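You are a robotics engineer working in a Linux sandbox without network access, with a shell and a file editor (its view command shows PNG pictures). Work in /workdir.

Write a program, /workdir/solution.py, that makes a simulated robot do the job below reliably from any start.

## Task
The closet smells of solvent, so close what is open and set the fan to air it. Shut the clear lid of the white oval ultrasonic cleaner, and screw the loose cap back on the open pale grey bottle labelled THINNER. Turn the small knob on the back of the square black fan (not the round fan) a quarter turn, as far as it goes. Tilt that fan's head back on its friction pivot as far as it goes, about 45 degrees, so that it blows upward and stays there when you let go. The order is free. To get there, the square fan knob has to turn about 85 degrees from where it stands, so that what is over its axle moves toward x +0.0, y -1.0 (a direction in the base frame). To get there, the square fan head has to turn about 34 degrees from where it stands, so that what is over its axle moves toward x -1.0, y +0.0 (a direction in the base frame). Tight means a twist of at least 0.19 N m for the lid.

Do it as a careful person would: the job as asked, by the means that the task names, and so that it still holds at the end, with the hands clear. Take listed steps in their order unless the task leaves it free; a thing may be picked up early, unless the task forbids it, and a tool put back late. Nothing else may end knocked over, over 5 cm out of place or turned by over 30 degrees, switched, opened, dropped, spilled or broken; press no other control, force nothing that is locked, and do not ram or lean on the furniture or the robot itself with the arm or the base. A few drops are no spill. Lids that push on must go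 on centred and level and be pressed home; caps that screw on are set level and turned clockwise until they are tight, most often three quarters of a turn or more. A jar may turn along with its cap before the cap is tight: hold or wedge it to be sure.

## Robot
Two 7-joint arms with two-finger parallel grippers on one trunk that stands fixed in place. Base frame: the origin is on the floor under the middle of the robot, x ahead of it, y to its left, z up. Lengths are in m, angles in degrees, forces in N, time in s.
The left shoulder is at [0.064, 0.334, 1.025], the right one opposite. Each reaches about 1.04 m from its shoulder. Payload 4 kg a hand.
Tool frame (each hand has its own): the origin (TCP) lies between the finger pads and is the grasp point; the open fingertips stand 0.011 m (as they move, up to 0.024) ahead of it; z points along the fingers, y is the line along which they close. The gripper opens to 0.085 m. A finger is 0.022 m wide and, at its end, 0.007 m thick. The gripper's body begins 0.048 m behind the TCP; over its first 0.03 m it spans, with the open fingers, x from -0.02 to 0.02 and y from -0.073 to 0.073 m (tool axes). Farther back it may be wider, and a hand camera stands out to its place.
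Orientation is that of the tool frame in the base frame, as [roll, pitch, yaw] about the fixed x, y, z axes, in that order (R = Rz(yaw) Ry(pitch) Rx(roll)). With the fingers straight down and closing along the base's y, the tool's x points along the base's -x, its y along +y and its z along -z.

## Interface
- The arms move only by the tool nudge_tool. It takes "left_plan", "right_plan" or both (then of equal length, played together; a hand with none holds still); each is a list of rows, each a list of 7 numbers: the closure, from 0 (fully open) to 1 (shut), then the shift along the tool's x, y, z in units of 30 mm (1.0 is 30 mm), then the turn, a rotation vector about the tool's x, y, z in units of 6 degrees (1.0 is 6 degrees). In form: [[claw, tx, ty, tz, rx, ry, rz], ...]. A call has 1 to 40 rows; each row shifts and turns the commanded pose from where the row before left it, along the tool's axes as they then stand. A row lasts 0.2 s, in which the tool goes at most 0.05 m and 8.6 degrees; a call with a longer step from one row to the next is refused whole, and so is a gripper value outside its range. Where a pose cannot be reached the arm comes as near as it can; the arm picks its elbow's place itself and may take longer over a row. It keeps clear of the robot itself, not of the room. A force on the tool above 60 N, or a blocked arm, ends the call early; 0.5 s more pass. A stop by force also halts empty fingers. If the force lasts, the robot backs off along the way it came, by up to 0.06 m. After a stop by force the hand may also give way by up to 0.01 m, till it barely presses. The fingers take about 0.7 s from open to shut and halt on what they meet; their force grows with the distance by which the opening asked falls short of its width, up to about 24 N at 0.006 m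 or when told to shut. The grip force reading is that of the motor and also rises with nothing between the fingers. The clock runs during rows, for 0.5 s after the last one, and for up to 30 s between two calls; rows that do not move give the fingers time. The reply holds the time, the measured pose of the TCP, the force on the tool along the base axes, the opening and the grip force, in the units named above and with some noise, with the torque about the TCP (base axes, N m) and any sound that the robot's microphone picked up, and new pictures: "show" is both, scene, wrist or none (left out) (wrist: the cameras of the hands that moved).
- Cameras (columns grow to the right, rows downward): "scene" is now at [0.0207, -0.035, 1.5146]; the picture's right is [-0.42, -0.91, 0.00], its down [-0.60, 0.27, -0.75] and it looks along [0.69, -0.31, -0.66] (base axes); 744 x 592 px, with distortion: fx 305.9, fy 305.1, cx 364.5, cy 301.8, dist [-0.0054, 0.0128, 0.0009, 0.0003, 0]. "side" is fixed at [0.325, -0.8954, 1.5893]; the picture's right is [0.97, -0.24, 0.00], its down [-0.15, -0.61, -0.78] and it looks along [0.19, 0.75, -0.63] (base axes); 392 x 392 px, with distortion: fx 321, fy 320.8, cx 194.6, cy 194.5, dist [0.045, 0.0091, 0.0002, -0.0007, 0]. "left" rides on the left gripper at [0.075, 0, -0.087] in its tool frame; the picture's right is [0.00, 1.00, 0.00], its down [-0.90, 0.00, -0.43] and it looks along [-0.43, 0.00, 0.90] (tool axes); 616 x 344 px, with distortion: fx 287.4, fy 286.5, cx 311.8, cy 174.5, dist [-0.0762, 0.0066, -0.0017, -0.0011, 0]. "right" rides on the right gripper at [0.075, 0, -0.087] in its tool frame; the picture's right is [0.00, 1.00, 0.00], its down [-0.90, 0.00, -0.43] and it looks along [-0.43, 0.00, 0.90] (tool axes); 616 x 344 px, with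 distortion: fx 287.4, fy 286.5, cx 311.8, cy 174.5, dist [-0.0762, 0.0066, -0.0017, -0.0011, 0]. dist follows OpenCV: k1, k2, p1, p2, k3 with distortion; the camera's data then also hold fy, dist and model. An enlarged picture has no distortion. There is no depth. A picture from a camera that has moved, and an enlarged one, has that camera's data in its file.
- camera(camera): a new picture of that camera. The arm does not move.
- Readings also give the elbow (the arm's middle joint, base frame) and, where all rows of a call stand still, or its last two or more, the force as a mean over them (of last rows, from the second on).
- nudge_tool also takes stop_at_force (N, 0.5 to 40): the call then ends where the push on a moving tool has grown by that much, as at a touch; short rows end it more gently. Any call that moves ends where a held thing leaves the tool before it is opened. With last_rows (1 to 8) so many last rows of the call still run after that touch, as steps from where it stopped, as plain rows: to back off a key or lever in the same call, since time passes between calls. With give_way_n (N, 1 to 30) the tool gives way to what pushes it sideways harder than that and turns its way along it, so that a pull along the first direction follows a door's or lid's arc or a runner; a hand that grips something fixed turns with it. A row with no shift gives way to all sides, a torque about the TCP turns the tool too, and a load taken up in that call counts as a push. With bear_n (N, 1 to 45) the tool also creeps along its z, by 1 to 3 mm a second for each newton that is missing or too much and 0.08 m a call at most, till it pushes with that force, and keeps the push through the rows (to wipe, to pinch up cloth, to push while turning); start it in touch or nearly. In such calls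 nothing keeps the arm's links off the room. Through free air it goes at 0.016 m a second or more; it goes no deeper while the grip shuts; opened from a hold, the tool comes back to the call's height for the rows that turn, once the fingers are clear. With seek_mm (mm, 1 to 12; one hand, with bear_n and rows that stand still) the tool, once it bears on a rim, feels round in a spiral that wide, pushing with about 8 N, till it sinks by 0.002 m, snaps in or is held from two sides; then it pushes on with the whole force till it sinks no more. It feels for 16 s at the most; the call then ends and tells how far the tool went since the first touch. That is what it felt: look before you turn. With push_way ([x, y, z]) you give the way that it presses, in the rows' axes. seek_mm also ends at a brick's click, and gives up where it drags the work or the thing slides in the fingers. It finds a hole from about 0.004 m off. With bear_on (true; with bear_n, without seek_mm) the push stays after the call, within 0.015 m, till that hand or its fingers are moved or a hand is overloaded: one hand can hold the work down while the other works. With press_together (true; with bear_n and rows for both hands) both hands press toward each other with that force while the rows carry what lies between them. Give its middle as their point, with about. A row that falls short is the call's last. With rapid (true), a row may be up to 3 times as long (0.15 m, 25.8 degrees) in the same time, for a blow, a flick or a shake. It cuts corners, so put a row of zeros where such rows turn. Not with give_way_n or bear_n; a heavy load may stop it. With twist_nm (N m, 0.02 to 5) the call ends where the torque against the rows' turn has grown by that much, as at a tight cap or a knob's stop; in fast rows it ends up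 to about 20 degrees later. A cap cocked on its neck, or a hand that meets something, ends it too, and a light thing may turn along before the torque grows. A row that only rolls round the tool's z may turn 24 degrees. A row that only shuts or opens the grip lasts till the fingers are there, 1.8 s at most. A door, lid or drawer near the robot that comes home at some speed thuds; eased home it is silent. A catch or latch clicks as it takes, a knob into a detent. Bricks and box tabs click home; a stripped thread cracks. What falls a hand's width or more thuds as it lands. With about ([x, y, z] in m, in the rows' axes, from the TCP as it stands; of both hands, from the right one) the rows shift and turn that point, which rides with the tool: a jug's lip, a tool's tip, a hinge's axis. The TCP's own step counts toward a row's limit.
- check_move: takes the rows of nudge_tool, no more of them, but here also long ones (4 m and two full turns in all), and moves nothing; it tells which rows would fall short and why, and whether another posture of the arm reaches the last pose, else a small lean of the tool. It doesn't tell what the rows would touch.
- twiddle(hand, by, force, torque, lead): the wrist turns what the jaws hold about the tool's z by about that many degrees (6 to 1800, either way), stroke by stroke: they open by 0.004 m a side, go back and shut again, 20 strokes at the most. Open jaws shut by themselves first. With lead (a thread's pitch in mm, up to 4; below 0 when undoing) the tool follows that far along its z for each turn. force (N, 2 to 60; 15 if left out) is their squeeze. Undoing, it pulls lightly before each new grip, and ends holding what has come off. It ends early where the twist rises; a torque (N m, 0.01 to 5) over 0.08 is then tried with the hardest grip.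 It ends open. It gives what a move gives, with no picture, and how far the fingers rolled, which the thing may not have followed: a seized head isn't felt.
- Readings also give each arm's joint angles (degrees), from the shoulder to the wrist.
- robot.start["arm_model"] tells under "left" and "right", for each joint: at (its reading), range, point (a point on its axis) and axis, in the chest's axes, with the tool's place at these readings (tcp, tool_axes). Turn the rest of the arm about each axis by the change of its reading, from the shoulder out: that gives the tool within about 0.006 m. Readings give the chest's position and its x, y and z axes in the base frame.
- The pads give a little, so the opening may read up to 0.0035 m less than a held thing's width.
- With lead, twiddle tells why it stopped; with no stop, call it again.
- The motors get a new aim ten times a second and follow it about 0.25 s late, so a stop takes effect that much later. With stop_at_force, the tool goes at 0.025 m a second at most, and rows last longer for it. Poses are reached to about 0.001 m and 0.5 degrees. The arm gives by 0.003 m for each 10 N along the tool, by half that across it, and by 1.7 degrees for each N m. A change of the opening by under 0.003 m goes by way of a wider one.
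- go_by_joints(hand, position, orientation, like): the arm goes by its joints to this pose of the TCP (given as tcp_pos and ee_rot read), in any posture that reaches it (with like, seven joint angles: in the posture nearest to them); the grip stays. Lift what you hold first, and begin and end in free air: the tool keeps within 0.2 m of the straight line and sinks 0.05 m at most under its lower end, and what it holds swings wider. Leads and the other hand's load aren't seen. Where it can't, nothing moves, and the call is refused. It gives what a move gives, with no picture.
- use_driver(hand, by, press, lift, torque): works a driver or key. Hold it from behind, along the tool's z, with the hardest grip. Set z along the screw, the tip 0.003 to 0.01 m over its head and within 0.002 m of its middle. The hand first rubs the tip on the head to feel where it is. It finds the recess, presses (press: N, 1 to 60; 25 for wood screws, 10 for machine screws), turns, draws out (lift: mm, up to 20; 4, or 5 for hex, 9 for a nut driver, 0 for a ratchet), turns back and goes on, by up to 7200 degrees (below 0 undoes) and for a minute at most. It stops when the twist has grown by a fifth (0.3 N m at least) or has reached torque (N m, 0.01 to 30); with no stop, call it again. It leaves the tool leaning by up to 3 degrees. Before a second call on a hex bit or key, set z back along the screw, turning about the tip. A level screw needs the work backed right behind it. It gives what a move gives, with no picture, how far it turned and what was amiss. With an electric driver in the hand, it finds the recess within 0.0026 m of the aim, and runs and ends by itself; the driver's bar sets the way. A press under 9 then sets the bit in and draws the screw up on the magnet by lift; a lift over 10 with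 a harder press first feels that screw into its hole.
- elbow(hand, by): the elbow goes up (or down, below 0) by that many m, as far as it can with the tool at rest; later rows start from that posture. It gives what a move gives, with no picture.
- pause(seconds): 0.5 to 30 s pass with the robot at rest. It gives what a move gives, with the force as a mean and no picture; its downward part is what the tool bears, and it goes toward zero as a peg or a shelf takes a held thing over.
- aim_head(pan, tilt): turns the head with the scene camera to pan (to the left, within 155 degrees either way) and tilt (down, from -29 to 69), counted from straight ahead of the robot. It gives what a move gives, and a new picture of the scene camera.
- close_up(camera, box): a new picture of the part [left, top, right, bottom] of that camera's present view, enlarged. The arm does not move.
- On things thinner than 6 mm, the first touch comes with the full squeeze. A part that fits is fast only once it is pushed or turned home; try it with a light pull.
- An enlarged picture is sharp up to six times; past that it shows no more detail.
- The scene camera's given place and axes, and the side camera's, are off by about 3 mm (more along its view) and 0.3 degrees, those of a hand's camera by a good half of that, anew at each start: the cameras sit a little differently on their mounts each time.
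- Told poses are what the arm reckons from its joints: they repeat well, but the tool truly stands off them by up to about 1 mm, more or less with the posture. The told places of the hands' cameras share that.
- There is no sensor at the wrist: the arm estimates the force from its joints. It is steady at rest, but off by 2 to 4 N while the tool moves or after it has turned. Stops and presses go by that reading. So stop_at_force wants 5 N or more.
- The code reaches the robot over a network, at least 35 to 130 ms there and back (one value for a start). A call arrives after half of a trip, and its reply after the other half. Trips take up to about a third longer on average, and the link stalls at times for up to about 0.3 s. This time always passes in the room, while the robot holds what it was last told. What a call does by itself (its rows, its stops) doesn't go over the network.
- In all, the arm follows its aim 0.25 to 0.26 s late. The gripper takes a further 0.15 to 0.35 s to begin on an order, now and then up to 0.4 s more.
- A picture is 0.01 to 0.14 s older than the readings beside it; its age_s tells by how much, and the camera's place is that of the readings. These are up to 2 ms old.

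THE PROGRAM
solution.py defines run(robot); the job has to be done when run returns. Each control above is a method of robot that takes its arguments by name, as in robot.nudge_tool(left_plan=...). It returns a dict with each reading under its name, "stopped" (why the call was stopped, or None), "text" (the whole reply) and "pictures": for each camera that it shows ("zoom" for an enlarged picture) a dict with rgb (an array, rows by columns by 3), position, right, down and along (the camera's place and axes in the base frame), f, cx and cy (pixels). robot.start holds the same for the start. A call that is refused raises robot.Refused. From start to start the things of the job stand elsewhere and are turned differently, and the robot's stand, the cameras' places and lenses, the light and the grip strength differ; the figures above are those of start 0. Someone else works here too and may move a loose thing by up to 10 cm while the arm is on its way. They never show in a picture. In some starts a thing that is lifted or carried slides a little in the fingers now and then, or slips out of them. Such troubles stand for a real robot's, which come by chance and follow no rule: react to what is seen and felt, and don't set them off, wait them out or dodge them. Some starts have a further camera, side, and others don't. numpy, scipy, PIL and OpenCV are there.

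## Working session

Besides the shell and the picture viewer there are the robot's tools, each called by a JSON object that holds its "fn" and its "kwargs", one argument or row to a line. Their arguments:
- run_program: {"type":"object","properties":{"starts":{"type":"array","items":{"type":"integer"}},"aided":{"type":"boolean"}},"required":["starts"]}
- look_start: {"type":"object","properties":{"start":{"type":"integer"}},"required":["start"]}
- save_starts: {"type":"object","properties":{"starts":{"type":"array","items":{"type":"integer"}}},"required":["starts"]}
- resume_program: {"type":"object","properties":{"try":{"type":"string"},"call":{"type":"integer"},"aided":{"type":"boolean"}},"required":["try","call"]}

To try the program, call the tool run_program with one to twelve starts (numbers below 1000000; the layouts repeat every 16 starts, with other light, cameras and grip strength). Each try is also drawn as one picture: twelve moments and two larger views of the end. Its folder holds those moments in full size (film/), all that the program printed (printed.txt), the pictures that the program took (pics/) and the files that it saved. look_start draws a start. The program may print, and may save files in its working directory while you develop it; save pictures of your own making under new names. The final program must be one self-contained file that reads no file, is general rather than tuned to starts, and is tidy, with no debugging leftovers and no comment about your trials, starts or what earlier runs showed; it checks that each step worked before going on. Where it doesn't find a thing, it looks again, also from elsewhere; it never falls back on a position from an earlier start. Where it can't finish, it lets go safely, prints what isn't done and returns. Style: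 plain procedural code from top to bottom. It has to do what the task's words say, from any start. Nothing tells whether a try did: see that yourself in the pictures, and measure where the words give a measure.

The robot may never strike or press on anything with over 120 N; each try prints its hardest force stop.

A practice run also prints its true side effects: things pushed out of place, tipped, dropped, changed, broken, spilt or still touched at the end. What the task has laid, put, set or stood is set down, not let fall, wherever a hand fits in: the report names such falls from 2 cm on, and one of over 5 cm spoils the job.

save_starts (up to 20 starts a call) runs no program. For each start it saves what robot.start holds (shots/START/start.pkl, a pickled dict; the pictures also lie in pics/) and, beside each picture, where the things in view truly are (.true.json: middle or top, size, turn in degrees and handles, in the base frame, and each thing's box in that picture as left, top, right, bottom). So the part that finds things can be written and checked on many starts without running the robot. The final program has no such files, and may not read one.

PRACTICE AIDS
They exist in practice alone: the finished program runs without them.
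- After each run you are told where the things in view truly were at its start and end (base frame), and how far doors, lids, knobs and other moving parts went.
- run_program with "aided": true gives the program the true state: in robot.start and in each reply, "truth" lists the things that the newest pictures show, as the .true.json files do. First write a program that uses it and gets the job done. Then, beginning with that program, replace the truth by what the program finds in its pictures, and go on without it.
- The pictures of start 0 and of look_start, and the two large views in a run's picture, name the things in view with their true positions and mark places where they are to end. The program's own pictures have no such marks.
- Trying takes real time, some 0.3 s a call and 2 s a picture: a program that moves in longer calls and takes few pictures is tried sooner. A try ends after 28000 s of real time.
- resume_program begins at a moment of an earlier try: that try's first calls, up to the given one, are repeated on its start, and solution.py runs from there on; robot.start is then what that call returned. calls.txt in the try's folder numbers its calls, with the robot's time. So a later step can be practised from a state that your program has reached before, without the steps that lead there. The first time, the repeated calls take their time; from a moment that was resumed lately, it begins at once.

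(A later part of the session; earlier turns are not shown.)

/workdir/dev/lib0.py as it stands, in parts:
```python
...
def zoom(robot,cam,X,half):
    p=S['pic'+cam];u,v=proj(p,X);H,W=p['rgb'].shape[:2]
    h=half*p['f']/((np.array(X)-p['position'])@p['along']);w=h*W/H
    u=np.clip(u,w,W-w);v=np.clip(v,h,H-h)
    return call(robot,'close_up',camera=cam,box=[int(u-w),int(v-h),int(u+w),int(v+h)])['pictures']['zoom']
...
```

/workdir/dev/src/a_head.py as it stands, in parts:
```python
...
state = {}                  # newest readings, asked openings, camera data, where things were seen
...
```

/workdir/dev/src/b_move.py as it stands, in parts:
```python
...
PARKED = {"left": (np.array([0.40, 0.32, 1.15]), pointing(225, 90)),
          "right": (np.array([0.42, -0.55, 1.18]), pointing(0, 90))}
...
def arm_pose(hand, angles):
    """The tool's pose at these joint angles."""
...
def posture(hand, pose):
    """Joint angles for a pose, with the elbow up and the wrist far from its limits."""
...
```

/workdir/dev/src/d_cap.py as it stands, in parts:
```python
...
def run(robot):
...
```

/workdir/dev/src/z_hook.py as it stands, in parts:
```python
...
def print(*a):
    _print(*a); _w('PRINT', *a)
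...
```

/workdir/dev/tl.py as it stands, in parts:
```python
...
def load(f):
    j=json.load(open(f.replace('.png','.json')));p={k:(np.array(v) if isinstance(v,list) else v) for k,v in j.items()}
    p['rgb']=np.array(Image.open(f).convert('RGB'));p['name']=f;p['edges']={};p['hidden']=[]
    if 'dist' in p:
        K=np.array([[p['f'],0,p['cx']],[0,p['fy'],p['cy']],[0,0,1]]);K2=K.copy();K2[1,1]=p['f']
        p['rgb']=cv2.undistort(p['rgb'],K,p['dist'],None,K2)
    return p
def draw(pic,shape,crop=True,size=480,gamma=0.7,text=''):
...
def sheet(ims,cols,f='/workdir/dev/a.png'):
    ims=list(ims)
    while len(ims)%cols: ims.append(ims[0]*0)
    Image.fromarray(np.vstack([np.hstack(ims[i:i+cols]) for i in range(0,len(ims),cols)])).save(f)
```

View /workdir/runs/013_start20/film.png

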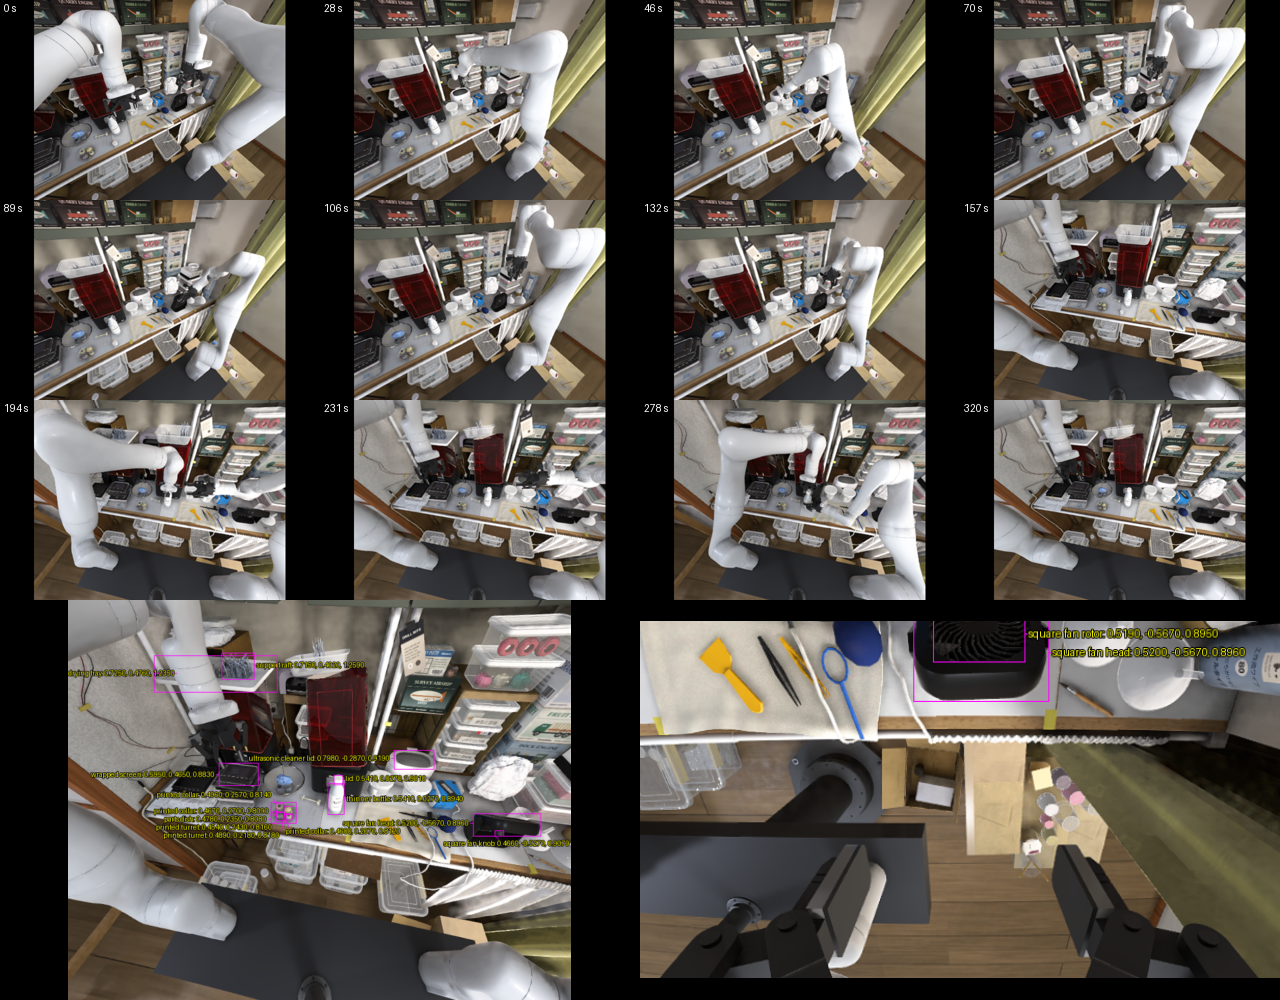

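```bash
cd /workdir; python3 - <<'E'
import json,glob
seen={}
for f in glob.glob('shots/0/pics/*.true.json')+glob.glob('shots/1/pics/*.true.json')+glob.glob('shots/6/pics/*.true.json')+glob.glob('shots/9/pics/*.true.json')+glob.glob('shots/12/pics/*.true.json')+glob.glob('shots/13/pics/*.true.json'):
    j=json.load(open(f)); j=j if isinstance(j,list) else j.get('things',j)
    for t in j: seen[(t['name'],round(t['centre'][1],1))]=(t['centre'],t.get('size'))
for k,v in sorted(seen.items()): print(k[0],*v)
E
grep -l "milk" shots/*/pics/*.true.json | head -3; cat runs/013_*/printed.txt; awk '/== tighten_cap/,0' runs/013_start20/log.txt | grep -v TRUE| cut -c1-250
```

```text
drill bit card [0.805, -0.09, 1.304] [0.062, 0.004, 0.125]
dust blower [0.535, -0.358, 0.832] [0.088, 0.056, 0.056]
lid [0.45, 0.11, 0.811] [0.031, 0.031, 0.022]
nozzle case [0.5, 0.158, 0.808] [0.028, 0.06, 0.016]
parts lifter [0.454, -0.326, 0.808] [0.137, 0.039, 0.006]
parts tray [0.7, 0.094, 1.277] [0.198, 0.168, 0.05]
plastic scraper [0.48, -0.159, 0.808] [0.112, 0.048, 0.006]
printed paddle [0.568, 0.187, 0.808] [0.092, 0.025, 0.017]
square fan head [0.522, -0.52, 0.895] None
square fan knob [0.487, -0.479, 0.936] None
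support raft [0.69, 0.04, 1.294] [0.04, 0.05, 0.078]
support raft [0.67, 0.125, 1.279] [0.03, 0.04, 0.048]
tapered printer [0.706, 0.082, 1.015] [0.228, 0.205, 0.43]
tapered printer clean button [0.601, 0.053, 0.849] None
tapered printer hood [0.706, 0.082, 1.104] [0.224, 0.201, 0.295]
tapered printer power button [0.603, 0.123, 0.849] None
tapered printer print button [0.602, 0.088, 0.849] None
thinner bottle [0.537, 0.045, 0.894] [0.056, 0.056, 0.188]
thinner bottle [0.529, 0.064, 0.894] [0.056, 0.056, 0.188]
ultrasonic cleaner lid [0.869, -0.237, 0.99] None
wash jar [0.672, -0.103, 0.846] [0.094, 0.094, 0.092]
wash jar lid [0.672, -0.103, 0.887] [0.103, 0.103, 0.017]
== tighten_cap
86 close_up scene
   -> search bottle_model 0.76 [0.54   0.0267 0.9896 1.    ]
87 close_up scene
   -> search bottle_model 0.75 [0.5397 0.0265 0.9899 1.    ]
== hold_bottle
88 nudge r 1 t 220.6 p [0.4204, -0.55, 1.1799] r [-179.9, 0.1, -0.2] F [-5.2, -0.2, 1.3] Mz -0.1 -0.32 w 0.0784 0.1 q [-31, 15, 0, 63, 0, 101, 31]
89 go_by r 0 t 230.8 p [0.526, -0.1318, 1.1127] r [179.9, -74.7, 85.1] F [-2.5, 2.1, -1.9] Mz -0.75 -0.23 w 0.0784 0.1 q [-12, 29, 0, 99, 106, -86, -50]
90 close_up right
   -> search bottle_model 0.71 [0.5407 0.0293 0.988  1.    ]
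91 nudge r 5 t 232.9 p [0.4992, -0.0444, 0.9782] r [-179.2, -75.4, 60.3] F [-3.5, 1.5, -1.3] Mz -0.93 -0.19 w 0.0784 0.0 q [2, 35, -2, 135, 59, -69, -7]
92 close_up right
   -> search bottle_model 0.88 [0.5409 0.0284 0.9884 1.    ]
93 nudge r 13 t 236.6 p [0.5401, 0.0257, 0.876] r [179.6, -75.0, 61.5] F [-3.7, 1.1, -1.2] Mz -1.05 -0.32 w 0.0784 0.0 q [11, 54, -4, 124, 46, -71, 2]
94 nudge r 1 t 238.4 p [0.5401, 0.0258, 0.8761] r [179.6, -75.0, 61.1] F [-3.6, 2.0, -0.9] Mz -1.09 -0.22 w 0.0556 29.4 q [12, 54, -4, 124, 45, -71, 2]
95 nudge r 7 t 241.1 p [0.5155, 0.0259, 0.8771] r [179.6, -74.9, 61.1] F [-2.3, 0.8, -1.2] Mz -0.87 -0.25 w 0.0556 29.2 q [12, 54, -5, 128, 43, -74, 5]
96 nudge l 1 t 242.4 p [0.3999, 0.3196, 1.1494] r [179.9, 0.1, -135.1] F [-0.2, -0.3, -2.8] Mz -0.29 -0.9 w 0.0456 0.1 q [4, 3, 3, 84, 0, 92, 133]
97 go_by l 0 t 244.8 p [0.5158, 0.0275, 1.0889] r [-179.8, -0.2, -179.9] F [-0.9, 3.0, -1.6] Mz -0.21 -1.0 w 0.0456 0.0 q [32, 33, 0, 51, 0, 94, 146]
98 nudge l 2 t 245.8 p [0.5163, 0.0299, 1.0386] r [179.7, 0.3, 179.7] F [-1.4, 2.4, -1.2] Mz -0.22 -1.03 w 0.0456 0.1 q [32, 33, -1, 61, 1, 85, 146]
99 close_up left
   -> search cap_model 0.91 [ 0.516   0.0282  0.9834 -0.0916 -0.0966]
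100 nudge l 5 t 247.6 p [0.5151, 0.0278, 0.9964] r [179.8, 0.0, -141.9] F [-1.2, 1.4, 1.0] Mz -0.18 -1.07 w 0.0456 0.1 q [36, 34, 5, 67, -3, 78, 110]
101 twidd l 0 t 253.6 p [0.5161, 0.0277, 0.9965] r [-180.0, 0.1, 168.2] F [1.4, 2.2, -1.5] Mz -0.16 -0.81 w 0.0452 0.0 q [25, 35, -15, 66, 9, 78, 151] fingers rolled: 50.0 strokes: 1
['stopped', 'text', 'time_s', 'left_tcp_pos', 'left_ee_rot', 'left_contact_force', 'left_mean force', 'left_torque', 'left_gripper_width', 'left_gripper_force', 'left_joint angles', 'left_elbow', 'right_tcp_pos', 'right_ee_rot', 'right_contact_force'
102 nudge l 7 t 255.5 p [0.5161, 0.0285, 0.9977] r [179.9, -0.2, -141.8] F [-2.2, -0.2, -3.9] Mz -0.1 -0.82 w 0.0452 0.0 q [30, 35, -5, 66, 3, 78, 106]
103 twidd l 0 t 261.6 p [0.5165, 0.0282, 0.9972] r [-180.0, 0.0, 167.9] F [-0.5, 2.4, 0.8] Mz -0.18 -0.79 w 0.0452 0.0 q [20, 37, -24, 66, 14, 79, 148] fingers rolled: 50.0 strokes: 1
104 nudge l 7 t 263.5 p [0.5153, 0.0282, 0.9972] r [179.8, 0.0, -141.7] F [-1.3, 0.3, -1.1] Mz 0.02 -0.74 w 0.0452 0.0 q [26, 35, -13, 66, 7, 78, 102]
105 twidd l 0 t 269.6 p [0.5159, 0.0285, 0.9967] r [-180.0, -0.2, 168.1] F [-1.4, 2.1, -1.7] Mz -0.3 -0.66 w 0.0452 0.2 q [18, 38, -30, 66, 18, 80, 145] fingers rolled: 50.0 strokes: 1
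106 nudge l 7 t 271.5 p [0.5158, 0.0278, 0.9973] r [179.9, 0.0, -141.9] F [-0.4, 1.1, -2.4] Mz -0.3 -0.64 w 0.0452 0.0 q [23, 36, -19, 66, 11, 79, 100]
107 twidd l 0 t 277.9 p [0.516, 0.0283, 0.997] r [-179.9, 0.1, 168.0] F [-0.1, 2.7, -0.3] Mz -0.25 -0.88 w 0.0456 0.0 q [16, 38, -34, 66, 20, 80, 144] fingers rolled: 50.0 strokes: 1
108 nudge l 7 t 279.8 p [0.516, 0.0274, 0.9979] r [179.9, -0.1, -141.9] F [-1.5, 1.1, -2.5] Mz -0.03 -0.81 w 0.0456 0.0 q [21, 36, -22, 66, 13, 79, 99]
109 twidd l 0 t 286.4 p [0.5164, 0.0281, 0.9973] r [179.9, 0.0, 167.8] F [-1.1, 0.5, -1.8] Mz -0.07 -0.74 w 0.0456 0.0 q [15, 39, -36, 66, 22, 81, 143] fingers rolled: 50.0 strokes: 1
110 nudge l 7 t 288.4 p [0.5154, 0.0282, 0.997] r [179.7, -0.2, -141.9] F [0.0, 0.4, -1.4] Mz -0.18 -0.74 w 0.0456 0.0 q [20, 37, -25, 66, 15, 80, 98]
111 twidd l 0 t 300.8 p [0.5159, 0.0277, 0.9974] r [179.9, -0.1, -153.5] F [0.5, 1.2, -1.8] Mz -0.09 -0.97 w 0.0456 0.0 q [19, 37, -27, 66, 16, 80, 108] fingers rolled: 2.0 strokes: 2 stopped: the twist at the wrist rose to the torque asked for
112 nudge l 4 t 302.1 p [0.516, 0.027, 1.0475] r [180.0, -0.1, -153.5] F [-1.4, 1.8, -3.4] Mz -0.23 -0.9 w 0.0456 0.0 q [20, 36, -28, 58, 16, 88, 109]
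113 go_by l 0 t 304.5 p [0.3997, 0.3204, 1.1499] r [-180.0, -0.2, -135.0] F [0.0, -0.5, -2.2] Mz -0.16 -0.92 w 0.0456 0.1 q [0, 3, -1, 83, 0, 92, 133]
114 nudge r 7 t 307.2 p [0.54, 0.0253, 0.8765] r [179.3, -75.1, 61.3] F [-0.4, 0.8, -1.1] Mz -0.67 -0.11 w 0.0552 28.9 q [11, 54, -5, 124, 45, -71, 2]
== let_go
115 nudge r 1 t 308.4 p [0.5399, 0.0254, 0.8756] r [179.4, -75.1, 61.3] F [-2.4, 0.6, -1.5] Mz -0.83 -0.09 w 0.0776 0.0 q [11, 54, -5, 124, 45, -71, 2]
116 nudge r 5 t 309.9 p [0.5117, -0.0251, 0.8916] r [179.1, -75.1, 61.5] F [-1.7, 1.8, -2.3] Mz -0.81 -0.12 w 0.0776 0.1 q [5, 52, -3, 132, 51, -75, 5]
117 nudge r 5 t 311.4 p [0.5117, -0.0251, 1.0801] r [179.2, -75.0, 61.4] F [-1.7, 0.6, -0.4] Mz -0.82 -0.12 w 0.0776 0.0 q [3, 19, -5, 127, 65, -55, -29]
118 go_by r 0 t 320.4 p [0.4196, -0.5499, 1.1799] r [-179.9, -0.1, -0.1] F [-3.9, -1.2, 0.3] Mz -0.17 -0.17 w 0.0776 0.1 q [-30, 15, 1, 63, 0, 100, 31]
```

```bash
cd /workdir; awk '/== pick_cap/,/== tighten_cap/' runs/013_start20/log.txt | grep -v -E "TRUE|->|close_up"| cut -c1-250; echo; awk '/== seat_cap/,/== tighten_cap/' runs/013_start16/log.txt | grep -v -E "TRUE|->|close_up"| cut -c1-250 | tail -9; ls runs/013_start20/film; grep -h twidd runs/013_*/log.txt | sed -E 's/.*fingers/fingers/' | uniq -c
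```

```text
== pick_cap
58 nudge l 1 t 160.9 p [0.4, 0.3199, 1.15] r [-179.9, -0.2, -135.2] F [0.8, -1.3, 0.0] Mz 0.02 -0.08 w 0.0552 0.1 q [3, 3, 2, 83, 0, 92, 134]
59 go_by l 0 t 163.7 p [0.4181, 0.058, 1.0505] r [-180.0, 25.0, -180.0] F [4.1, 0.4, 1.4] Mz -0.15 -0.1 w 0.0552 0.0 q [47, 8, -2, 102, 23, 55, 118]
60 nudge l 5 t 165.2 p [0.4188, 0.0589, 0.8821] r [-179.9, 25.0, -180.0] F [4.6, -0.6, 1.6] Mz 0.18 -0.18 w 0.0552 0.0 q [54, 22, 5, 119, 40, 26, 96]
62 nudge l 9 t 168.5 p [0.4445, 0.0595, 0.8267] r [-179.9, 25.0, -180.0] F [-2.8, 1.7, -0.3] Mz -0.36 -0.23 w 0.0552 0.1 q [55, 31, 11, 120, 46, 15, 90]
63 nudge l 1 t 170.3 p [0.4444, 0.0592, 0.8267] r [-179.9, 25.0, -180.0] F [-1.9, 1.5, -0.5] Mz -0.27 -0.16 w 0.0308 30.3 q [55, 31, 11, 120, 46, 15, 90]
64 nudge l 9 t 172.7 p [0.4388, 0.059, 1.0561] r [-179.9, 24.9, -180.0] F [0.2, 0.1, -1.1] Mz -0.12 0.01 w 0.0308 29.9 q [43, 9, -4, 99, 23, 55, 121]
== seat_cap
65 go_by r 0 t 183.7 p [0.5267, -0.1325, 1.1124] r [179.9, -75.2, 85.2] F [-1.0, 0.9, -2.3] Mz -0.67 0.01 w 0.0756 0.0 q [-13, 29, 0, 99, 106, -86, -50]
66 nudge r 3 t 184.9 p [0.5293, -0.1032, 1.0251] r [179.3, -74.9, 85.4] F [-1.7, 0.3, 0.1] Mz -0.69 0.09 w 0.0756 0.1 q [-9, 38, 0, 105, 102, -80, -37]
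68 go_by l 0 t 186.9 p [0.5374, 0.0277, 1.0532] r [179.9, 25.4, 179.9] F [-2.0, -0.2, -0.2] Mz -0.18 -0.68 w 0.0308 29.9 q [40, 21, -1, 83, 20, 56, 130]
71 nudge l 4 t 188.7 p [0.5366, 0.0276, 1.0282] r [180.0, 24.9, -180.0] F [-1.7, -1.9, -0.7] Mz 0.15 -0.71 w 0.0308 29.7 q [40, 22, -1, 86, 20, 53, 129]
74 nudge l 18 t 193.5 p [0.536, 0.0277, 0.9993] r [180.0, 24.9, -180.0] F [2.2, 0.1, 1.2] Mz -0.33 -0.5 w 0.0308 29.1 q [40, 24, 0, 89, 22, 48, 126] stopped in row 18 (left hand): the force on the tool changed by as much as was asked; the commanded p
75 nudge l 1 t 194.8 p [0.536, 0.0277, 0.9993] r [180.0, 24.9, -180.0] F [2.0, -0.6, 0.3] Mz -0.25 -0.51 w 0.0496 0.0 q [40, 24, 0, 89, 22, 48, 126]
== let_go
76 nudge l 1 t 196.0 p [0.536, 0.0277, 0.9993] r [180.0, 24.9, -180.0] F [2.1, -0.2, 0.4] Mz -0.18 -0.48 w 0.0716 0.1 q [40, 24, 0, 89, 22, 48, 126]
77 nudge l 4 t 197.3 p [0.5105, 0.0279, 1.0539] r [-179.9, 24.9, -180.0] F [1.9, 0.8, -1.1] Mz -0.06 -0.48 w 0.0716 0.1 q [41, 19, -2, 86, 21, 57, 127]
78 nudge l 1 t 198.1 p [0.5111, 0.0274, 1.0793] r [180.0, 24.8, -180.0] F [0.0, 0.6, -0.2] Mz -0.32 -0.4 w 0.0716 0.0 q [40, 18, -3, 83, 20, 61, 129]
79 go_by l 0 t 200.8 p [0.4002, 0.3205, 1.1503] r [179.8, 0.1, -135.1] F [-0.6, -0.5, -0.8] Mz -0.15 -0.46 w 0.0716 0.0 q [4, 3, 3, 83, 0, 92, 133]
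80 nudge r 1 t 202.0 p [0.5293, -0.1036, 1.0252] r [179.5, -74.8, 85.2] F [0.1, 0.1, -2.1] Mz -0.48 -0.19 w 0.0852 0.0 q [-9, 37, 0, 105, 102, -79, -37]
81 nudge r 5 t 203.5 p [0.524, -0.1618, 1.0409] r [179.2, -74.7, 85.4] F [-0.9, 0.4, -1.5] Mz -0.58 -0.16 w 0.0852 0.1 q [-15, 36, 1, 103, 107, -86, -39]
82 nudge r 1 t 204.2 p [0.5239, -0.1609, 1.0795] r [179.5, -74.6, 85.2] F [-1.8, 0.9, -1.5] Mz -0.74 -0.08 w 0.0852 0.0 q [-15, 32, 1, 100, 108, -87, -45]
83 go_by r 0 t 216.2 p [0.4204, -0.5501, 1.1798] r [-179.9, 0.2, -0.3] F [-5.6, -0.8, 1.0] Mz -0.15 -0.35 w 0.0852 0.0 q [-31, 15, 0, 63, 0, 101, 31]
== let_go
== tighten_cap

78 nudge l 5 t 197.8 p [0.5134, 0.059, 1.0549] r [179.8, 24.7, -179.9] F [-0.4, 0.1, -1.3] Mz -0.1 -0.1 w 0.0714 0.0 q [38, 17, -1, 89, 20, 55, 130]
79 nudge l 1 t 198.6 p [0.5132, 0.0589, 1.0797] r [179.7, 24.7, -180.0] F [1.5, -0.1, 1.1] Mz -0.09 -0.19 w 0.0714 0.1 q [38, 16, -2, 86, 19, 59, 132]
80 go_by l 0 t 201.0 p [0.3998, 0.3205, 1.1504] r [-179.9, -0.2, -134.9] F [1.0, -2.2, -1.5] Mz -0.12 -0.38 w 0.0714 0.1 q [7, 3, 6, 83, 0, 92, 134]
81 nudge r 1 t 202.1 p [0.5354, -0.0669, 1.0245] r [179.7, -75.2, 85.3] F [-1.1, 0.7, -0.2] Mz -0.25 -0.14 w 0.0851 0.0 q [-6, 38, -2, 104, 99, -76, -38]
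82 nudge r 5 t 203.7 p [0.5303, -0.1251, 1.0399] r [179.5, -75.2, 85.4] F [-1.1, 2.4, -0.8] Mz -0.51 -0.23 w 0.0851 0.1 q [-12, 36, 0, 103, 104, -82, -39]
83 nudge r 2 t 204.6 p [0.5302, -0.1239, 1.0798] r [179.7, -75.1, 85.3] F [-0.7, 1.7, 0.3] Mz -0.23 -0.27 w 0.0851 0.0 q [-12, 32, 0, 101, 105, -84, -45]
84 go_by r 0 t 215.3 p [0.4195, -0.5503, 1.1799] r [179.8, -0.3, -0.2] F [1.9, 1.4, -1.1] Mz -0.49 -0.29 w 0.0851 0.1 q [-30, 15, 1, 64, 0, 100, 31]
== let_go
== tighten_cap
00_0s.png
01_28s.png
02_46s.png
03_70s.png
04_89s.png
05_106s.png
06_132s.png
07_157s.png
08_194s.png
09_231s.png
10_278s.png
11_320s.png
      5 fingers rolled: 50.0 strokes: 1
      1 fingers rolled: 1.0 strokes: 2 stopped: the twist at the wrist rose to the torque asked for
      5 fingers rolled: 50.0 strokes: 1
      1 fingers rolled: 2.0 strokes: 2 stopped: the twist at the wrist rose to the torque asked for
      5 fingers rolled: 50.0 strokes: 1
      1 fingers rolled: 2.0 strokes: 2 stopped: the twist at the wrist rose to the torque asked for
      5 fingers rolled: 50.0 strokes: 1
      1 fingers rolled: 11.0 strokes: 2 stopped: the twist at the wrist rose to the torque asked for
      1 fingers rolled: 2.0 strokes: 2 stopped: the twist at the wrist rose to the torque asked for
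```

```bash
cd /workdir/dev; python3 - <<'E'
from tl import *
import pickle
ims=[np.array(Image.open(R+'013_start20/film/'+f).convert('RGB')) for f in ('07_157s.png','08_194s.png','09_231s.png')]
print(ims[0].shape)
sheet([i[:400,250:680] for i in ims],3)
state.update(pickle.load(open('/workdir/shots/20/start.pkl','rb')))
a=np.array([-15, 32, 1, 100, 108, -87, -45]);b=np.array([-31, 15, 0, 63, 0, 101, 31])
for t in np.linspace(0,1,9):
    p,A=arm_pose('right',a+(b-a)*t);print(t,p,A[:,2],p-0.31*A[:,2])
print(state['arm_model']['right']['range'])
E
```

```text
(400, 640, 3)
0.0 [ 0.5302 -0.1563  1.0864] [ 0.0974  0.957  -0.2731] [ 0.5    -0.453   1.1711]
0.125 [ 0.6844 -0.2383  1.1084] [ 0.5798  0.7486 -0.3216] [ 0.5047 -0.4704  1.2081]
0.25 [ 0.7818 -0.3772  1.1599] [ 0.8922  0.3536 -0.2809] [ 0.5052 -0.4868  1.247 ]
0.375 [ 0.7995 -0.5327  1.2083] [ 0.9617 -0.0991 -0.2554] [ 0.5013 -0.502   1.2875]
0.5 [ 0.7482 -0.6598  1.2283] [ 0.8229 -0.4657 -0.3256] [ 0.4931 -0.5154  1.3292]
0.625 [ 0.66   -0.7252  1.2151] [ 0.579  -0.6404 -0.5047] [ 0.4805 -0.5267  1.3715]
0.75 [ 0.5681 -0.7176  1.1861] [ 0.3372 -0.5878 -0.7353] [ 0.4636 -0.5354  1.414 ]
0.875 [ 0.49   -0.6486  1.1692] [ 0.1531 -0.3469 -0.9253] [ 0.4426 -0.5411  1.4561]
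1.0 [ 0.4224 -0.5461  1.1871] [ 0.0151 -0.0091 -0.9998] [ 0.4177 -0.5433  1.4971]
[[-175.0, 175.0], [-126.0, 126.0], [-175.0, 175.0], [2.0, 145.0], [-175.0, 175.0], [-117.0, 117.0], [-175.0, 175.0]]
```

View /workdir/dev/a.png

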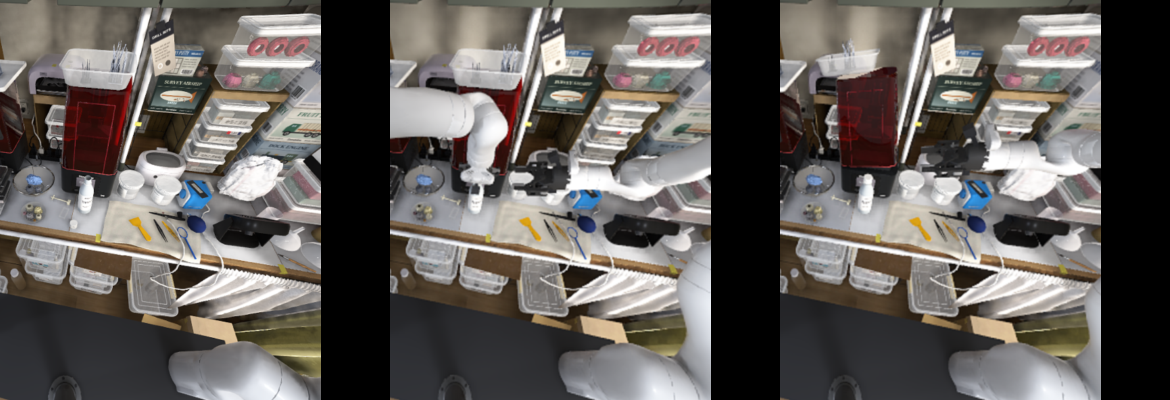

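```bash
cd /workdir/dev; cat > t4.py <<'E'
from tl import *
import pickle,re
def check(hand,a,b):
    P=[arm_pose(hand,a+(b-a)*t) for t in np.linspace(0,1,21)];T=np.array([p[0] for p in P]);W=np.array([p[0]-0.31*p[1][:,2] for p in P])
    d=T[-1]-T[0];s=np.clip((T-T[0])@d/(d@d+1e-9),0,1);dev=np.linalg.norm(T-T[0]-s[:,None]*d,axis=1).max()
    return 'dev %.2f sink %.3f xmax %.2f y %.2f..%.2f zmin %.2f wrist xmax %.2f'%(dev,min(T[0,2],T[-1,2])-T[:,2].min(),T[:,0].max(),T[:,1].min(),T[:,1].max(),T[:,2].min(),W[:,0].max())
if __name__=='__main__':
    state.update(pickle.load(open('/workdir/shots/21/start.pkl','rb')))
    q={h[0]:np.array(state[h+'_joint angles']) for h in ('left','right')};t0=0
    for l in open(R+'013_start21/log.txt'):
        m=re.match(r'(\d+) (\w+) (l|r) \d+ t (\S+) .* q \[(.*?)\]',l)
        if m:
            b=np.array(m[5].split(','),float);h={'l':'left','r':'right'}[m[3]]
            if m[2]=='go_by': print(m[1],h,b.astype(int),'%.1fs %d deg'%(float(m[4])-t0,abs(b-q[m[3]]).max()),check(h,q[m[3]],b))
            q[m[3]]=b;t0=float(m[4])
    for s in range(16):
        state.update(pickle.load(open(f'/workdir/shots/{s}/start.pkl','rb')))
        for h in ('left','right'): print(s,h,state[h+'_tcp_pos'],np.int_(state[h+'_joint angles']),check(h,np.array(state[h+'_joint angles']),posture(h,PARKED[h])))
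E
python3 t4.py; grep -E "\->|PRINT|heard" ../runs/013_start21/log.txt | cut -c1-150
```

```text
1 left [  3   3   1  83   0  92 133] 2.7s 42 deg dev 0.04 sink 0.000 xmax 0.48 y -0.01..0.32 zmin 1.16 wrist xmax 0.47
2 right [-31  15   1  63   0 100  31] 9.7s 176 deg dev 0.02 sink 0.004 xmax 0.43 y -0.55..-0.42 zmin 1.16 wrist xmax 0.44
6 right [ 8 16 -1 90 13 29 72] 15.3s 71 deg dev 0.07 sink 0.001 xmax 0.70 y -0.55..-0.26 zmin 1.13 wrist xmax 0.48
19 right [-31  15   0  63   0 100  32] 4.4s 72 deg dev 0.07 sink 0.002 xmax 0.70 y -0.55..-0.26 zmin 1.13 wrist xmax 0.48
25 right [-41   7   1 100 -18  57  51] 22.2s 43 deg dev 0.01 sink 0.000 xmax 0.45 y -0.56..-0.55 zmin 1.07 wrist xmax 0.42
34 right [-33  15  -2  63   0 100  31] 3.0s 44 deg dev 0.01 sink 0.000 xmax 0.44 y -0.57..-0.55 zmin 1.07 wrist xmax 0.41
40 right [-43   7   1  99 -19  59  56] 27.6s 41 deg dev 0.01 sink 0.000 xmax 0.44 y -0.57..-0.55 zmin 1.07 wrist xmax 0.41
43 right [-38  39   2  51 -16  99 -47] 6.0s 103 deg dev 0.01 sink 0.000 xmax 0.52 y -0.60..-0.57 zmin 1.06 wrist xmax 0.51
52 right [-45   8  -1  99 -18  58  54] 4.5s 72 deg dev 0.00 sink 0.000 xmax 0.46 y -0.61..-0.58 zmin 1.04 wrist xmax 0.34
54 right [-32  15  -1  63   0 101  31] 5.8s 43 deg dev 0.01 sink 0.000 xmax 0.44 y -0.58..-0.55 zmin 1.06 wrist xmax 0.42
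61 left [ 46   8  -4 101  23  55 118] 2.9s 43 deg dev 0.04 sink 0.000 xmax 0.45 y 0.05..0.32 zmin 1.06 wrist xmax 0.40
67 right [-18  31   0  97 109 -90 -49] 12.3s 191 deg dev 0.37 sink 0.000 xmax 0.80 y -0.74..-0.18 zmin 1.11 wrist xmax 0.50
70 left [ 42  26  -3  76  22  61 127] 2.4s 23 deg dev 0.00 sink 0.000 xmax 0.55 y -0.01..0.05 zmin 1.06 wrist xmax 0.41
85 left [  3   3   2  84   0  92 134] 2.8s 39 deg dev 0.05 sink 0.000 xmax 0.53 y -0.01..0.32 zmin 1.09 wrist xmax 0.43
89 right [-31  15   0  63   0 100  31] 10.8s 191 deg dev 0.37 sink 0.000 xmax 0.80 y -0.75..-0.20 zmin 1.08 wrist xmax 0.50
95 right [-17  30   0  97 109 -90 -49] 11.7s 190 deg dev 0.37 sink 0.000 xmax 0.80 y -0.73..-0.17 zmin 1.12 wrist xmax 0.50
103 left [ 35  38  -2  43   1  97 142] 2.6s 40 deg dev 0.05 sink 0.000 xmax 0.53 y -0.01..0.32 zmin 1.10 wrist xmax 0.52
121 left [  0   3  -2  83   0  92 133] 2.6s 37 deg dev 0.04 sink 0.000 xmax 0.53 y -0.01..0.32 zmin 1.05 wrist xmax 0.52
126 right [-31  15   0  63   0 100  31] 9.0s 159 deg dev 0.27 sink 0.004 xmax 0.71 y -0.63..-0.07 zmin 1.09 wrist xmax 0.46
0 left [0.4587, -0.0396, 1.1638] [ 43  36   3  33  -2 110 138] dev 0.05 sink 0.000 xmax 0.48 y -0.04..0.32 zmin 1.15 wrist xmax 0.49
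0 right [0.3129, -0.3367, 1.2286] [ 81 -19  53  80  16 110 156] dev 0.04 sink 0.000 xmax 0.42 y -0.55..-0.34 zmin 1.18 wrist xmax 0.42
1 left [0.4592, 0.023, 1.1644] [ 35  28  -5  47   2 104 141] dev 0.04 sink 0.000 xmax 0.47 y 0.02..0.32 zmin 1.15 wrist xmax 0.47
1 right [0.3296, -0.3209, 1.1868] [ 94 -23  57  87  20 105 146] dev 0.05 sink 0.000 xmax 0.42 y -0.55..-0.32 zmin 1.18 wrist xmax 0.42
2 left [0.4586, -0.035, 1.1633] [ 39  36 -10  34   6 109 134] dev 0.05 sink 0.000 xmax 0.48 y -0.03..0.32 zmin 1.15 wrist xmax 0.48
2 right [0.3119, -0.4448, 1.189] [ -40   -4  -13   84   -1  100 -153] dev 0.01 sink 0.000 xmax 0.42 y -0.55..-0.44 zmin 1.18 wrist xmax 0.42
3 left [0.4594, 0.0163, 1.1644] [ 37  28   0  46   0 104 141] dev 0.04 sink 0.000 xmax 0.47 y 0.02..0.32 zmin 1.15 wrist xmax 0.47
3 right [0.3786, -0.3904, 1.1629] [   2    1   13   83    0   95 -168] dev 0.01 sink 0.000 xmax 0.42 y -0.55..-0.39 zmin 1.16 wrist xmax 0.42
4 left [0.4575, -0.0458, 1.1636] [ 43  37   1  32  -1 110 137] dev 0.06 sink 0.000 xmax 0.48 y -0.05..0.32 zmin 1.15 wrist xmax 0.49
4 right [0.3426, -0.4211, 1.1638] [ -20   -2   -2   87    0   95 -161] dev 0.01 sink 0.000 xmax 0.42 y -0.55..-0.42 zmin 1.16 wrist xmax 0.42
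5 left [0.4601, -0.0083, 1.1631] [ 40  32   1  41   0 106 140] dev 0.04 sink 0.000 xmax 0.48 y -0.01..0.32 zmin 1.15 wrist xmax 0.48
5 right [0.3025, -0.3456, 1.2233] [ -68  -11  -46   79   -8  108 -159] dev 0.03 sink 0.000 xmax 0.42 y -0.55..-0.35 zmin 1.18 wrist xmax 0.42
6 left [0.4596, -0.0105, 1.1626] [ 40  32   1  40   0 107 140] dev 0.04 sink 0.000 xmax 0.48 y -0.01..0.32 zmin 1.15 wrist xmax 0.48
6 right [0.3141, -0.3362, 1.2119] [ 80 -19  52  83  16 107 155] dev 0.05 sink 0.000 xmax 0.42 y -0.55..-0.34 zmin 1.18 wrist xmax 0.42
7 left [0.4595, -0.0125, 1.1636] [ 42  32   5  40  -2 107 141] dev 0.05 sink 0.000 xmax 0.48 y -0.01..0.32 zmin 1.15 wrist xmax 0.48
7 right [0.3221, -0.3281, 1.1944] [ 88 -22  55  86  18 105 150] dev 0.05 sink 0.000 xmax 0.42 y -0.55..-0.33 zmin 1.18 wrist xmax 0.42
8 left [0.3723, -0.0532, 1.1637] [ 48  26  -4  50   2 103 127] dev 0.05 sink 0.000 xmax 0.44 y -0.05..0.32 zmin 1.15 wrist xmax 0.44
8 right [0.3573, -0.4711, 1.1638] [ -11    1   15   83    0   95 -153] dev 0.01 sink 0.000 xmax 0.42 y -0.55..-0.47 zmin 1.16 wrist xmax 0.42
9 left [0.46, 0.0058, 1.1636] [ 37  30  -4  44   2 105 139] dev 0.04 sink 0.000 xmax 0.47 y 0.01..0.32 zmin 1.15 wrist xmax 0.47
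9 right [0.3222, -0.3278, 1.2387] [ 92 -20  57  76  18 113 150] dev 0.04 sink 0.000 xmax 0.42 y -0.55..-0.33 zmin 1.18 wrist xmax 0.42
10 left [0.46, -0.0066, 1.1638] [ 41  31   3  41  -2 106 141] dev 0.04 sink 0.000 xmax 0.48 y -0.01..0.32 zmin 1.15 wrist xmax 0.48
10 right [0.3784, -0.3909, 1.1636] [-122  -16  -85   82  -16   98 -145] dev 0.08 sink 0.000 xmax 0.42 y -0.55..-0.39 zmin 1.16 wrist xmax 0.42
11 left [0.3722, -0.0512, 1.1835] [ 49  27  -2  45   1 107 128] dev 0.05 sink 0.000 xmax 0.44 y -0.05..0.32 zmin 1.15 wrist xmax 0.44
11 right [0.2909, -0.3565, 1.236] [ -67  -12  -41   78   -8  110 -156] dev 0.03 sink 0.000 xmax 0.42 y -0.55..-0.36 zmin 1.18 wrist xmax 0.42
12 left [0.4571, -0.0475, 1.1639] [ 42  37  -2  31   1 111 136] dev 0.06 sink 0.000 xmax 0.48 y -0.05..0.32 zmin 1.15 wrist xmax 0.48
12 right [0.3662, -0.4009, 1.1965] [-124  -17  -81   76  -17  105 -141] dev 0.08 sink 0.000 xmax 0.42 y -0.55..-0.40 zmin 1.18 wrist xmax 0.42
13 left [0.4598, 0.0099, 1.1639] [ 37  29  -2  44   1 105 140] dev 0.04 sink 0.000 xmax 0.47 y 0.01..0.32 zmin 1.15 wrist xmax 0.47
13 right [0.3671, -0.4011, 1.1646] [  -3    0   10   84    0   95 -166] dev 0.01 sink 0.000 xmax 0.42 y -0.55..-0.40 zmin 1.16 wrist xmax 0.42
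14 left [0.4596, -0.0158, 1.1636] [ 40  33  -1  39   0 107 138] dev 0.05 sink 0.000 xmax 0.48 y -0.02..0.32 zmin 1.15 wrist xmax 0.48
14 right [0.3113, -0.4457, 1.164] [ -55   -4  -27   88   -2   95 -151] dev 0.01 sink 0.000 xmax 0.42 y -0.55..-0.45 zmin 1.16 wrist xmax 0.42
15 left [0.4589, -0.0258, 1.1635] [ 40  34  -4  37   2 108 137] dev 0.05 sink 0.000 xmax 0.48 y -0.03..0.32 zmin 1.15 wrist xmax 0.48
15 right [0.2965, -0.4552, 1.222] [ -29   -4   -1   78    0  106 -151] dev 0.01 sink 0.000 xmax 0.42 y -0.55..-0.46 zmin 1.18 wrist xmax 0.42
   -> search cleaner_model 0.9 [ 0.8628 -0.286   0.9186  0.5605 93.8758]
   -> search cleaner_model 0.92 [ 0.8636 -0.2876  0.919   0.6419 94.0562]
   -> search cleaner_model 0.87 [ 0.8673 -0.2869  0.9193  0.3203 92.1995]
17 nudge r 11 t 46.5 p [0.7221, -0.2874, 0.9507] r [135.1, 0.0, 90.6] F [-2.4, 2.4, 1.7] Mz -0.38 0.09 w 0.0504 0.0 q [8, 30, 5, 102, 14, 2, 71] heard
   -> search cleaner_model 0.68 [ 0.8617 -0.2863  0.9207  1.2681  3.8871]
   -> search fan_model 0.94 [ 0.5169 -0.5688  0.8945  0.4541  6.5935]
   -> search fan_model 0.97 [ 0.5167 -0.5688  0.8943  0.4253  6.1321]
   -> knob_angle -0.3
   -> search fan_model 0.96 [ 0.5203 -0.5701  0.8958  0.0984  7.4615]
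   -> search fan_model 0.98 [ 0.5149 -0.567   0.8946  3.6111  1.1027]
   -> search fan_model 0.98 [ 0.5147 -0.5669  0.8947  3.5602  0.9518]
   -> knob_angle 92.9
   -> search fan_model 0.98 [ 0.515  -0.5671  0.8944  3.5772  1.0533]
   -> search fan_model 0.97 [ 0.5148 -0.567   0.8945  3.5561  0.9027]
   -> search fan_model 0.93 [ 0.5186 -0.5686  0.896   3.1717  2.1466]
   -> search fan_model 0.98 [ 0.5197 -0.5687  0.8961  3.0929 45.3145]
   -> search bottle_model 0.76 [ 0.5427 -0.0137  0.9879  0.    ]
   -> search bottle_model 0.79 [ 0.5427 -0.0138  0.9878  0.    ]
   -> search cap_model 0.76 [0.4487 0.0575 0.811  0.0249 0.0871]
   -> search cap_model 0.81 [ 0.4486  0.0573  0.8109 -0.0389 -0.036 ]
   -> search cap_model 0.78 [ 0.4498  0.0588  0.812  -0.3177 -0.151 ]
   -> search bottle_model 0.63 [ 0.5443 -0.0124  0.9881  0.    ]
   -> search neck_model 0.66 [ 0.5433 -0.0132  0.9888]
   -> search neck_model 0.73 [ 0.5446 -0.0128  0.988 ]
   -> measure_over_neck (array([ 0.0027, -0.0008,  0.016 ]), array([-0.4162,  0.0007, -0.9093]), array([ 0.001 , -0.0009,  0.0491]))
   -> search neck_model 0.49 [ 0.5426 -0.0133  0.9894]
   -> search neck_model 0.69 [ 0.5445 -0.0137  0.9886]
   -> measure_over_neck (array([ 0.0029, -0.0009,  0.0157]), array([-0.414 , -0.0003, -0.9103]), array([0.0002, 0.0009, 0.025 ]))
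   -> search neck_model 0.48 [ 0.5423 -0.0127  0.9896]
   -> search neck_model 0.67 [ 0.5445 -0.0143  0.989 ]
   -> measure_over_neck (array([ 0.0032, -0.0002,  0.0154]), array([-0.4179, -0.0019, -0.9085]), array([-0.0005,  0.0001,  0.0254]))
   -> search bottle_model 0.75 [ 0.5411 -0.0139  0.9887  1.    ]
   -> search bottle_model 0.8 [ 0.5409 -0.014   0.9889  1.    ]
   -> search bottle_model 0.77 [ 0.541  -0.0139  0.9888  1.    ]
   -> search bottle_model 0.8 [ 0.5409 -0.014   0.9888  1.    ]
   -> search bottle_model 0.62 [ 0.543  -0.0121  0.9881  1.    ]
   -> search bottle_model 0.61 [ 0.5429 -0.0128  0.9891  1.    ]
   -> search cap_model 0.87 [ 0.5185 -0.0141  0.9842 -0.6542 -1.1539]
```

```bash
cd /workdir/dev; awk '/== seat_cap/,/== let_go/' ../runs/013_start21/log.txt | sed -E 's/ q \[[^]]*\]//; s/ Mz \S+ \S+//' | cut -c1-170 | grep -v close_up; cat >> tl.py <<'E'
import re
def zooms(run):
    """(call line, picture file, model name, score, params) of each close-up of a run"""
    L=open(R+run+'/log.txt').read().split('\n');fs=sorted(glob.glob(R+run+'/pics/*zoom.png'));k=-1;out={}
    for i,l in enumerate(L):
        if ' close_up ' in l:
            k+=1; m=re.match(r'\s+-> search (\w+) (\S+) \[(.*)\]',next((x for x in L[i+1:i+6] if 'TRUE' not in x),''))
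            out[int(l.split()[0])]=(l.split()[-1],fs[k])+((m[1],float(m[2]),np.array(m[3].split(),float)) if m else (None,0,None))
    return out
def show(run,calls,size=400,crop=True):
    z=zooms(run);ims=[]
    for c in calls:
        cam,f,m,s,p=z[c];pic=load(f);ims.append(draw(pic,globals()[m](p,pic),crop=crop,size=size,text=f'{run[4:]} {c} {cam} {s}'))
    return ims
E
python3 - <<'E'
from tl import *
z=zooms('013_start21');c=[k for k in z if z[k][2] in('neck_model','bottle_model') and z[k][0]!='scene'];print(c)
sheet(show('013_start21',c,420,False),3)
E
```

```text
== seat_cap
67 go_by r 0 t 187.9 p [0.5288, -0.1723, 1.1101] r [179.3, -75.1, 85.5] F [0.2, -1.7, -0.2] w 0.0756 0.0
68 nudge r 3 t 189.1 p [0.5311, -0.1429, 1.0228] r [-178.7, -75.1, 83.7] F [0.0, -0.5, 0.6] w 0.0756 0.0
   -> search bottle_model 0.63 [ 0.5443 -0.0124  0.9881  0.    ]
70 go_by l 0 t 191.5 p [0.54, -0.0133, 1.0536] r [179.7, 24.9, 179.8] F [-1.4, 3.1, -1.9] w 0.0307 28.1
      TRUE lid [0.545, -0.013, 1.037] -90.0 1
   -> search neck_model 0.66 [ 0.5433 -0.0132  0.9888]
   -> search neck_model 0.73 [ 0.5446 -0.0128  0.988 ]
   -> measure_over_neck (array([ 0.0027, -0.0008,  0.016 ]), array([-0.4162,  0.0007, -0.9093]), array([ 0.001 , -0.0009,  0.0491]))
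73 nudge l 4 t 193.2 p [0.539, -0.0116, 1.0299] r [179.9, 24.5, 179.9] F [-1.4, 1.7, 0.7] w 0.0307 27.4
      TRUE lid [0.544, -0.011, 1.013] -90.0 1
   -> search neck_model 0.49 [ 0.5426 -0.0133  0.9894]
   -> search neck_model 0.69 [ 0.5445 -0.0137  0.9886]
   -> measure_over_neck (array([ 0.0029, -0.0009,  0.0157]), array([-0.414 , -0.0003, -0.9103]), array([0.0002, 0.0009, 0.025 ]))
76 nudge l 19 t 196.9 p [0.5384, -0.0133, 1.0153] r [-180.0, 24.9, 180.0] F [-0.4, -0.4, 0.0] w 0.0307 27.7 stopped in row 13 (left hand): the force on the tool changed b
      TRUE lid [0.544, -0.013, 0.999] -90.0 0
77 nudge l 3 t 198.0 p [0.5385, -0.0124, 1.0305] r [179.9, 24.0, -180.0] F [0.3, -1.0, -1.9] w 0.0307 28.0
      TRUE lid [0.543, -0.012, 1.014] -90.0 1
   -> search neck_model 0.48 [ 0.5423 -0.0127  0.9896]
      TRUE lid [0.543, -0.012, 1.013] -90.0 1
   -> search neck_model 0.67 [ 0.5445 -0.0143  0.989 ]
   -> measure_over_neck (array([ 0.0032, -0.0002,  0.0154]), array([-0.4179, -0.0019, -0.9085]), array([-0.0005,  0.0001,  0.0254]))
80 nudge l 19 t 203.2 p [0.5388, -0.0126, 1.0002] r [-179.8, 24.6, -179.9] F [2.0, -1.4, 1.5] w 0.0307 27.6 stopped in row 19 (left hand): the force on the tool changed b
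      TRUE thinner bottle [0.543, -0.013, 0.894] 112.0 0
      TRUE lid [0.544, -0.013, 0.984] -90.0 0
81 nudge l 1 t 204.3 p [0.5388, -0.0126, 1.0002] r [-179.8, 24.6, -179.9] F [2.1, -1.3, 0.8] w 0.0499 0.1
      TRUE thinner bottle [0.543, -0.012, 0.894] 112.0 0
      TRUE lid [0.543, -0.012, 0.983] -90.0 0
== let_go
[69, 71, 72, 74, 75, 78, 79, 96, 98]
```

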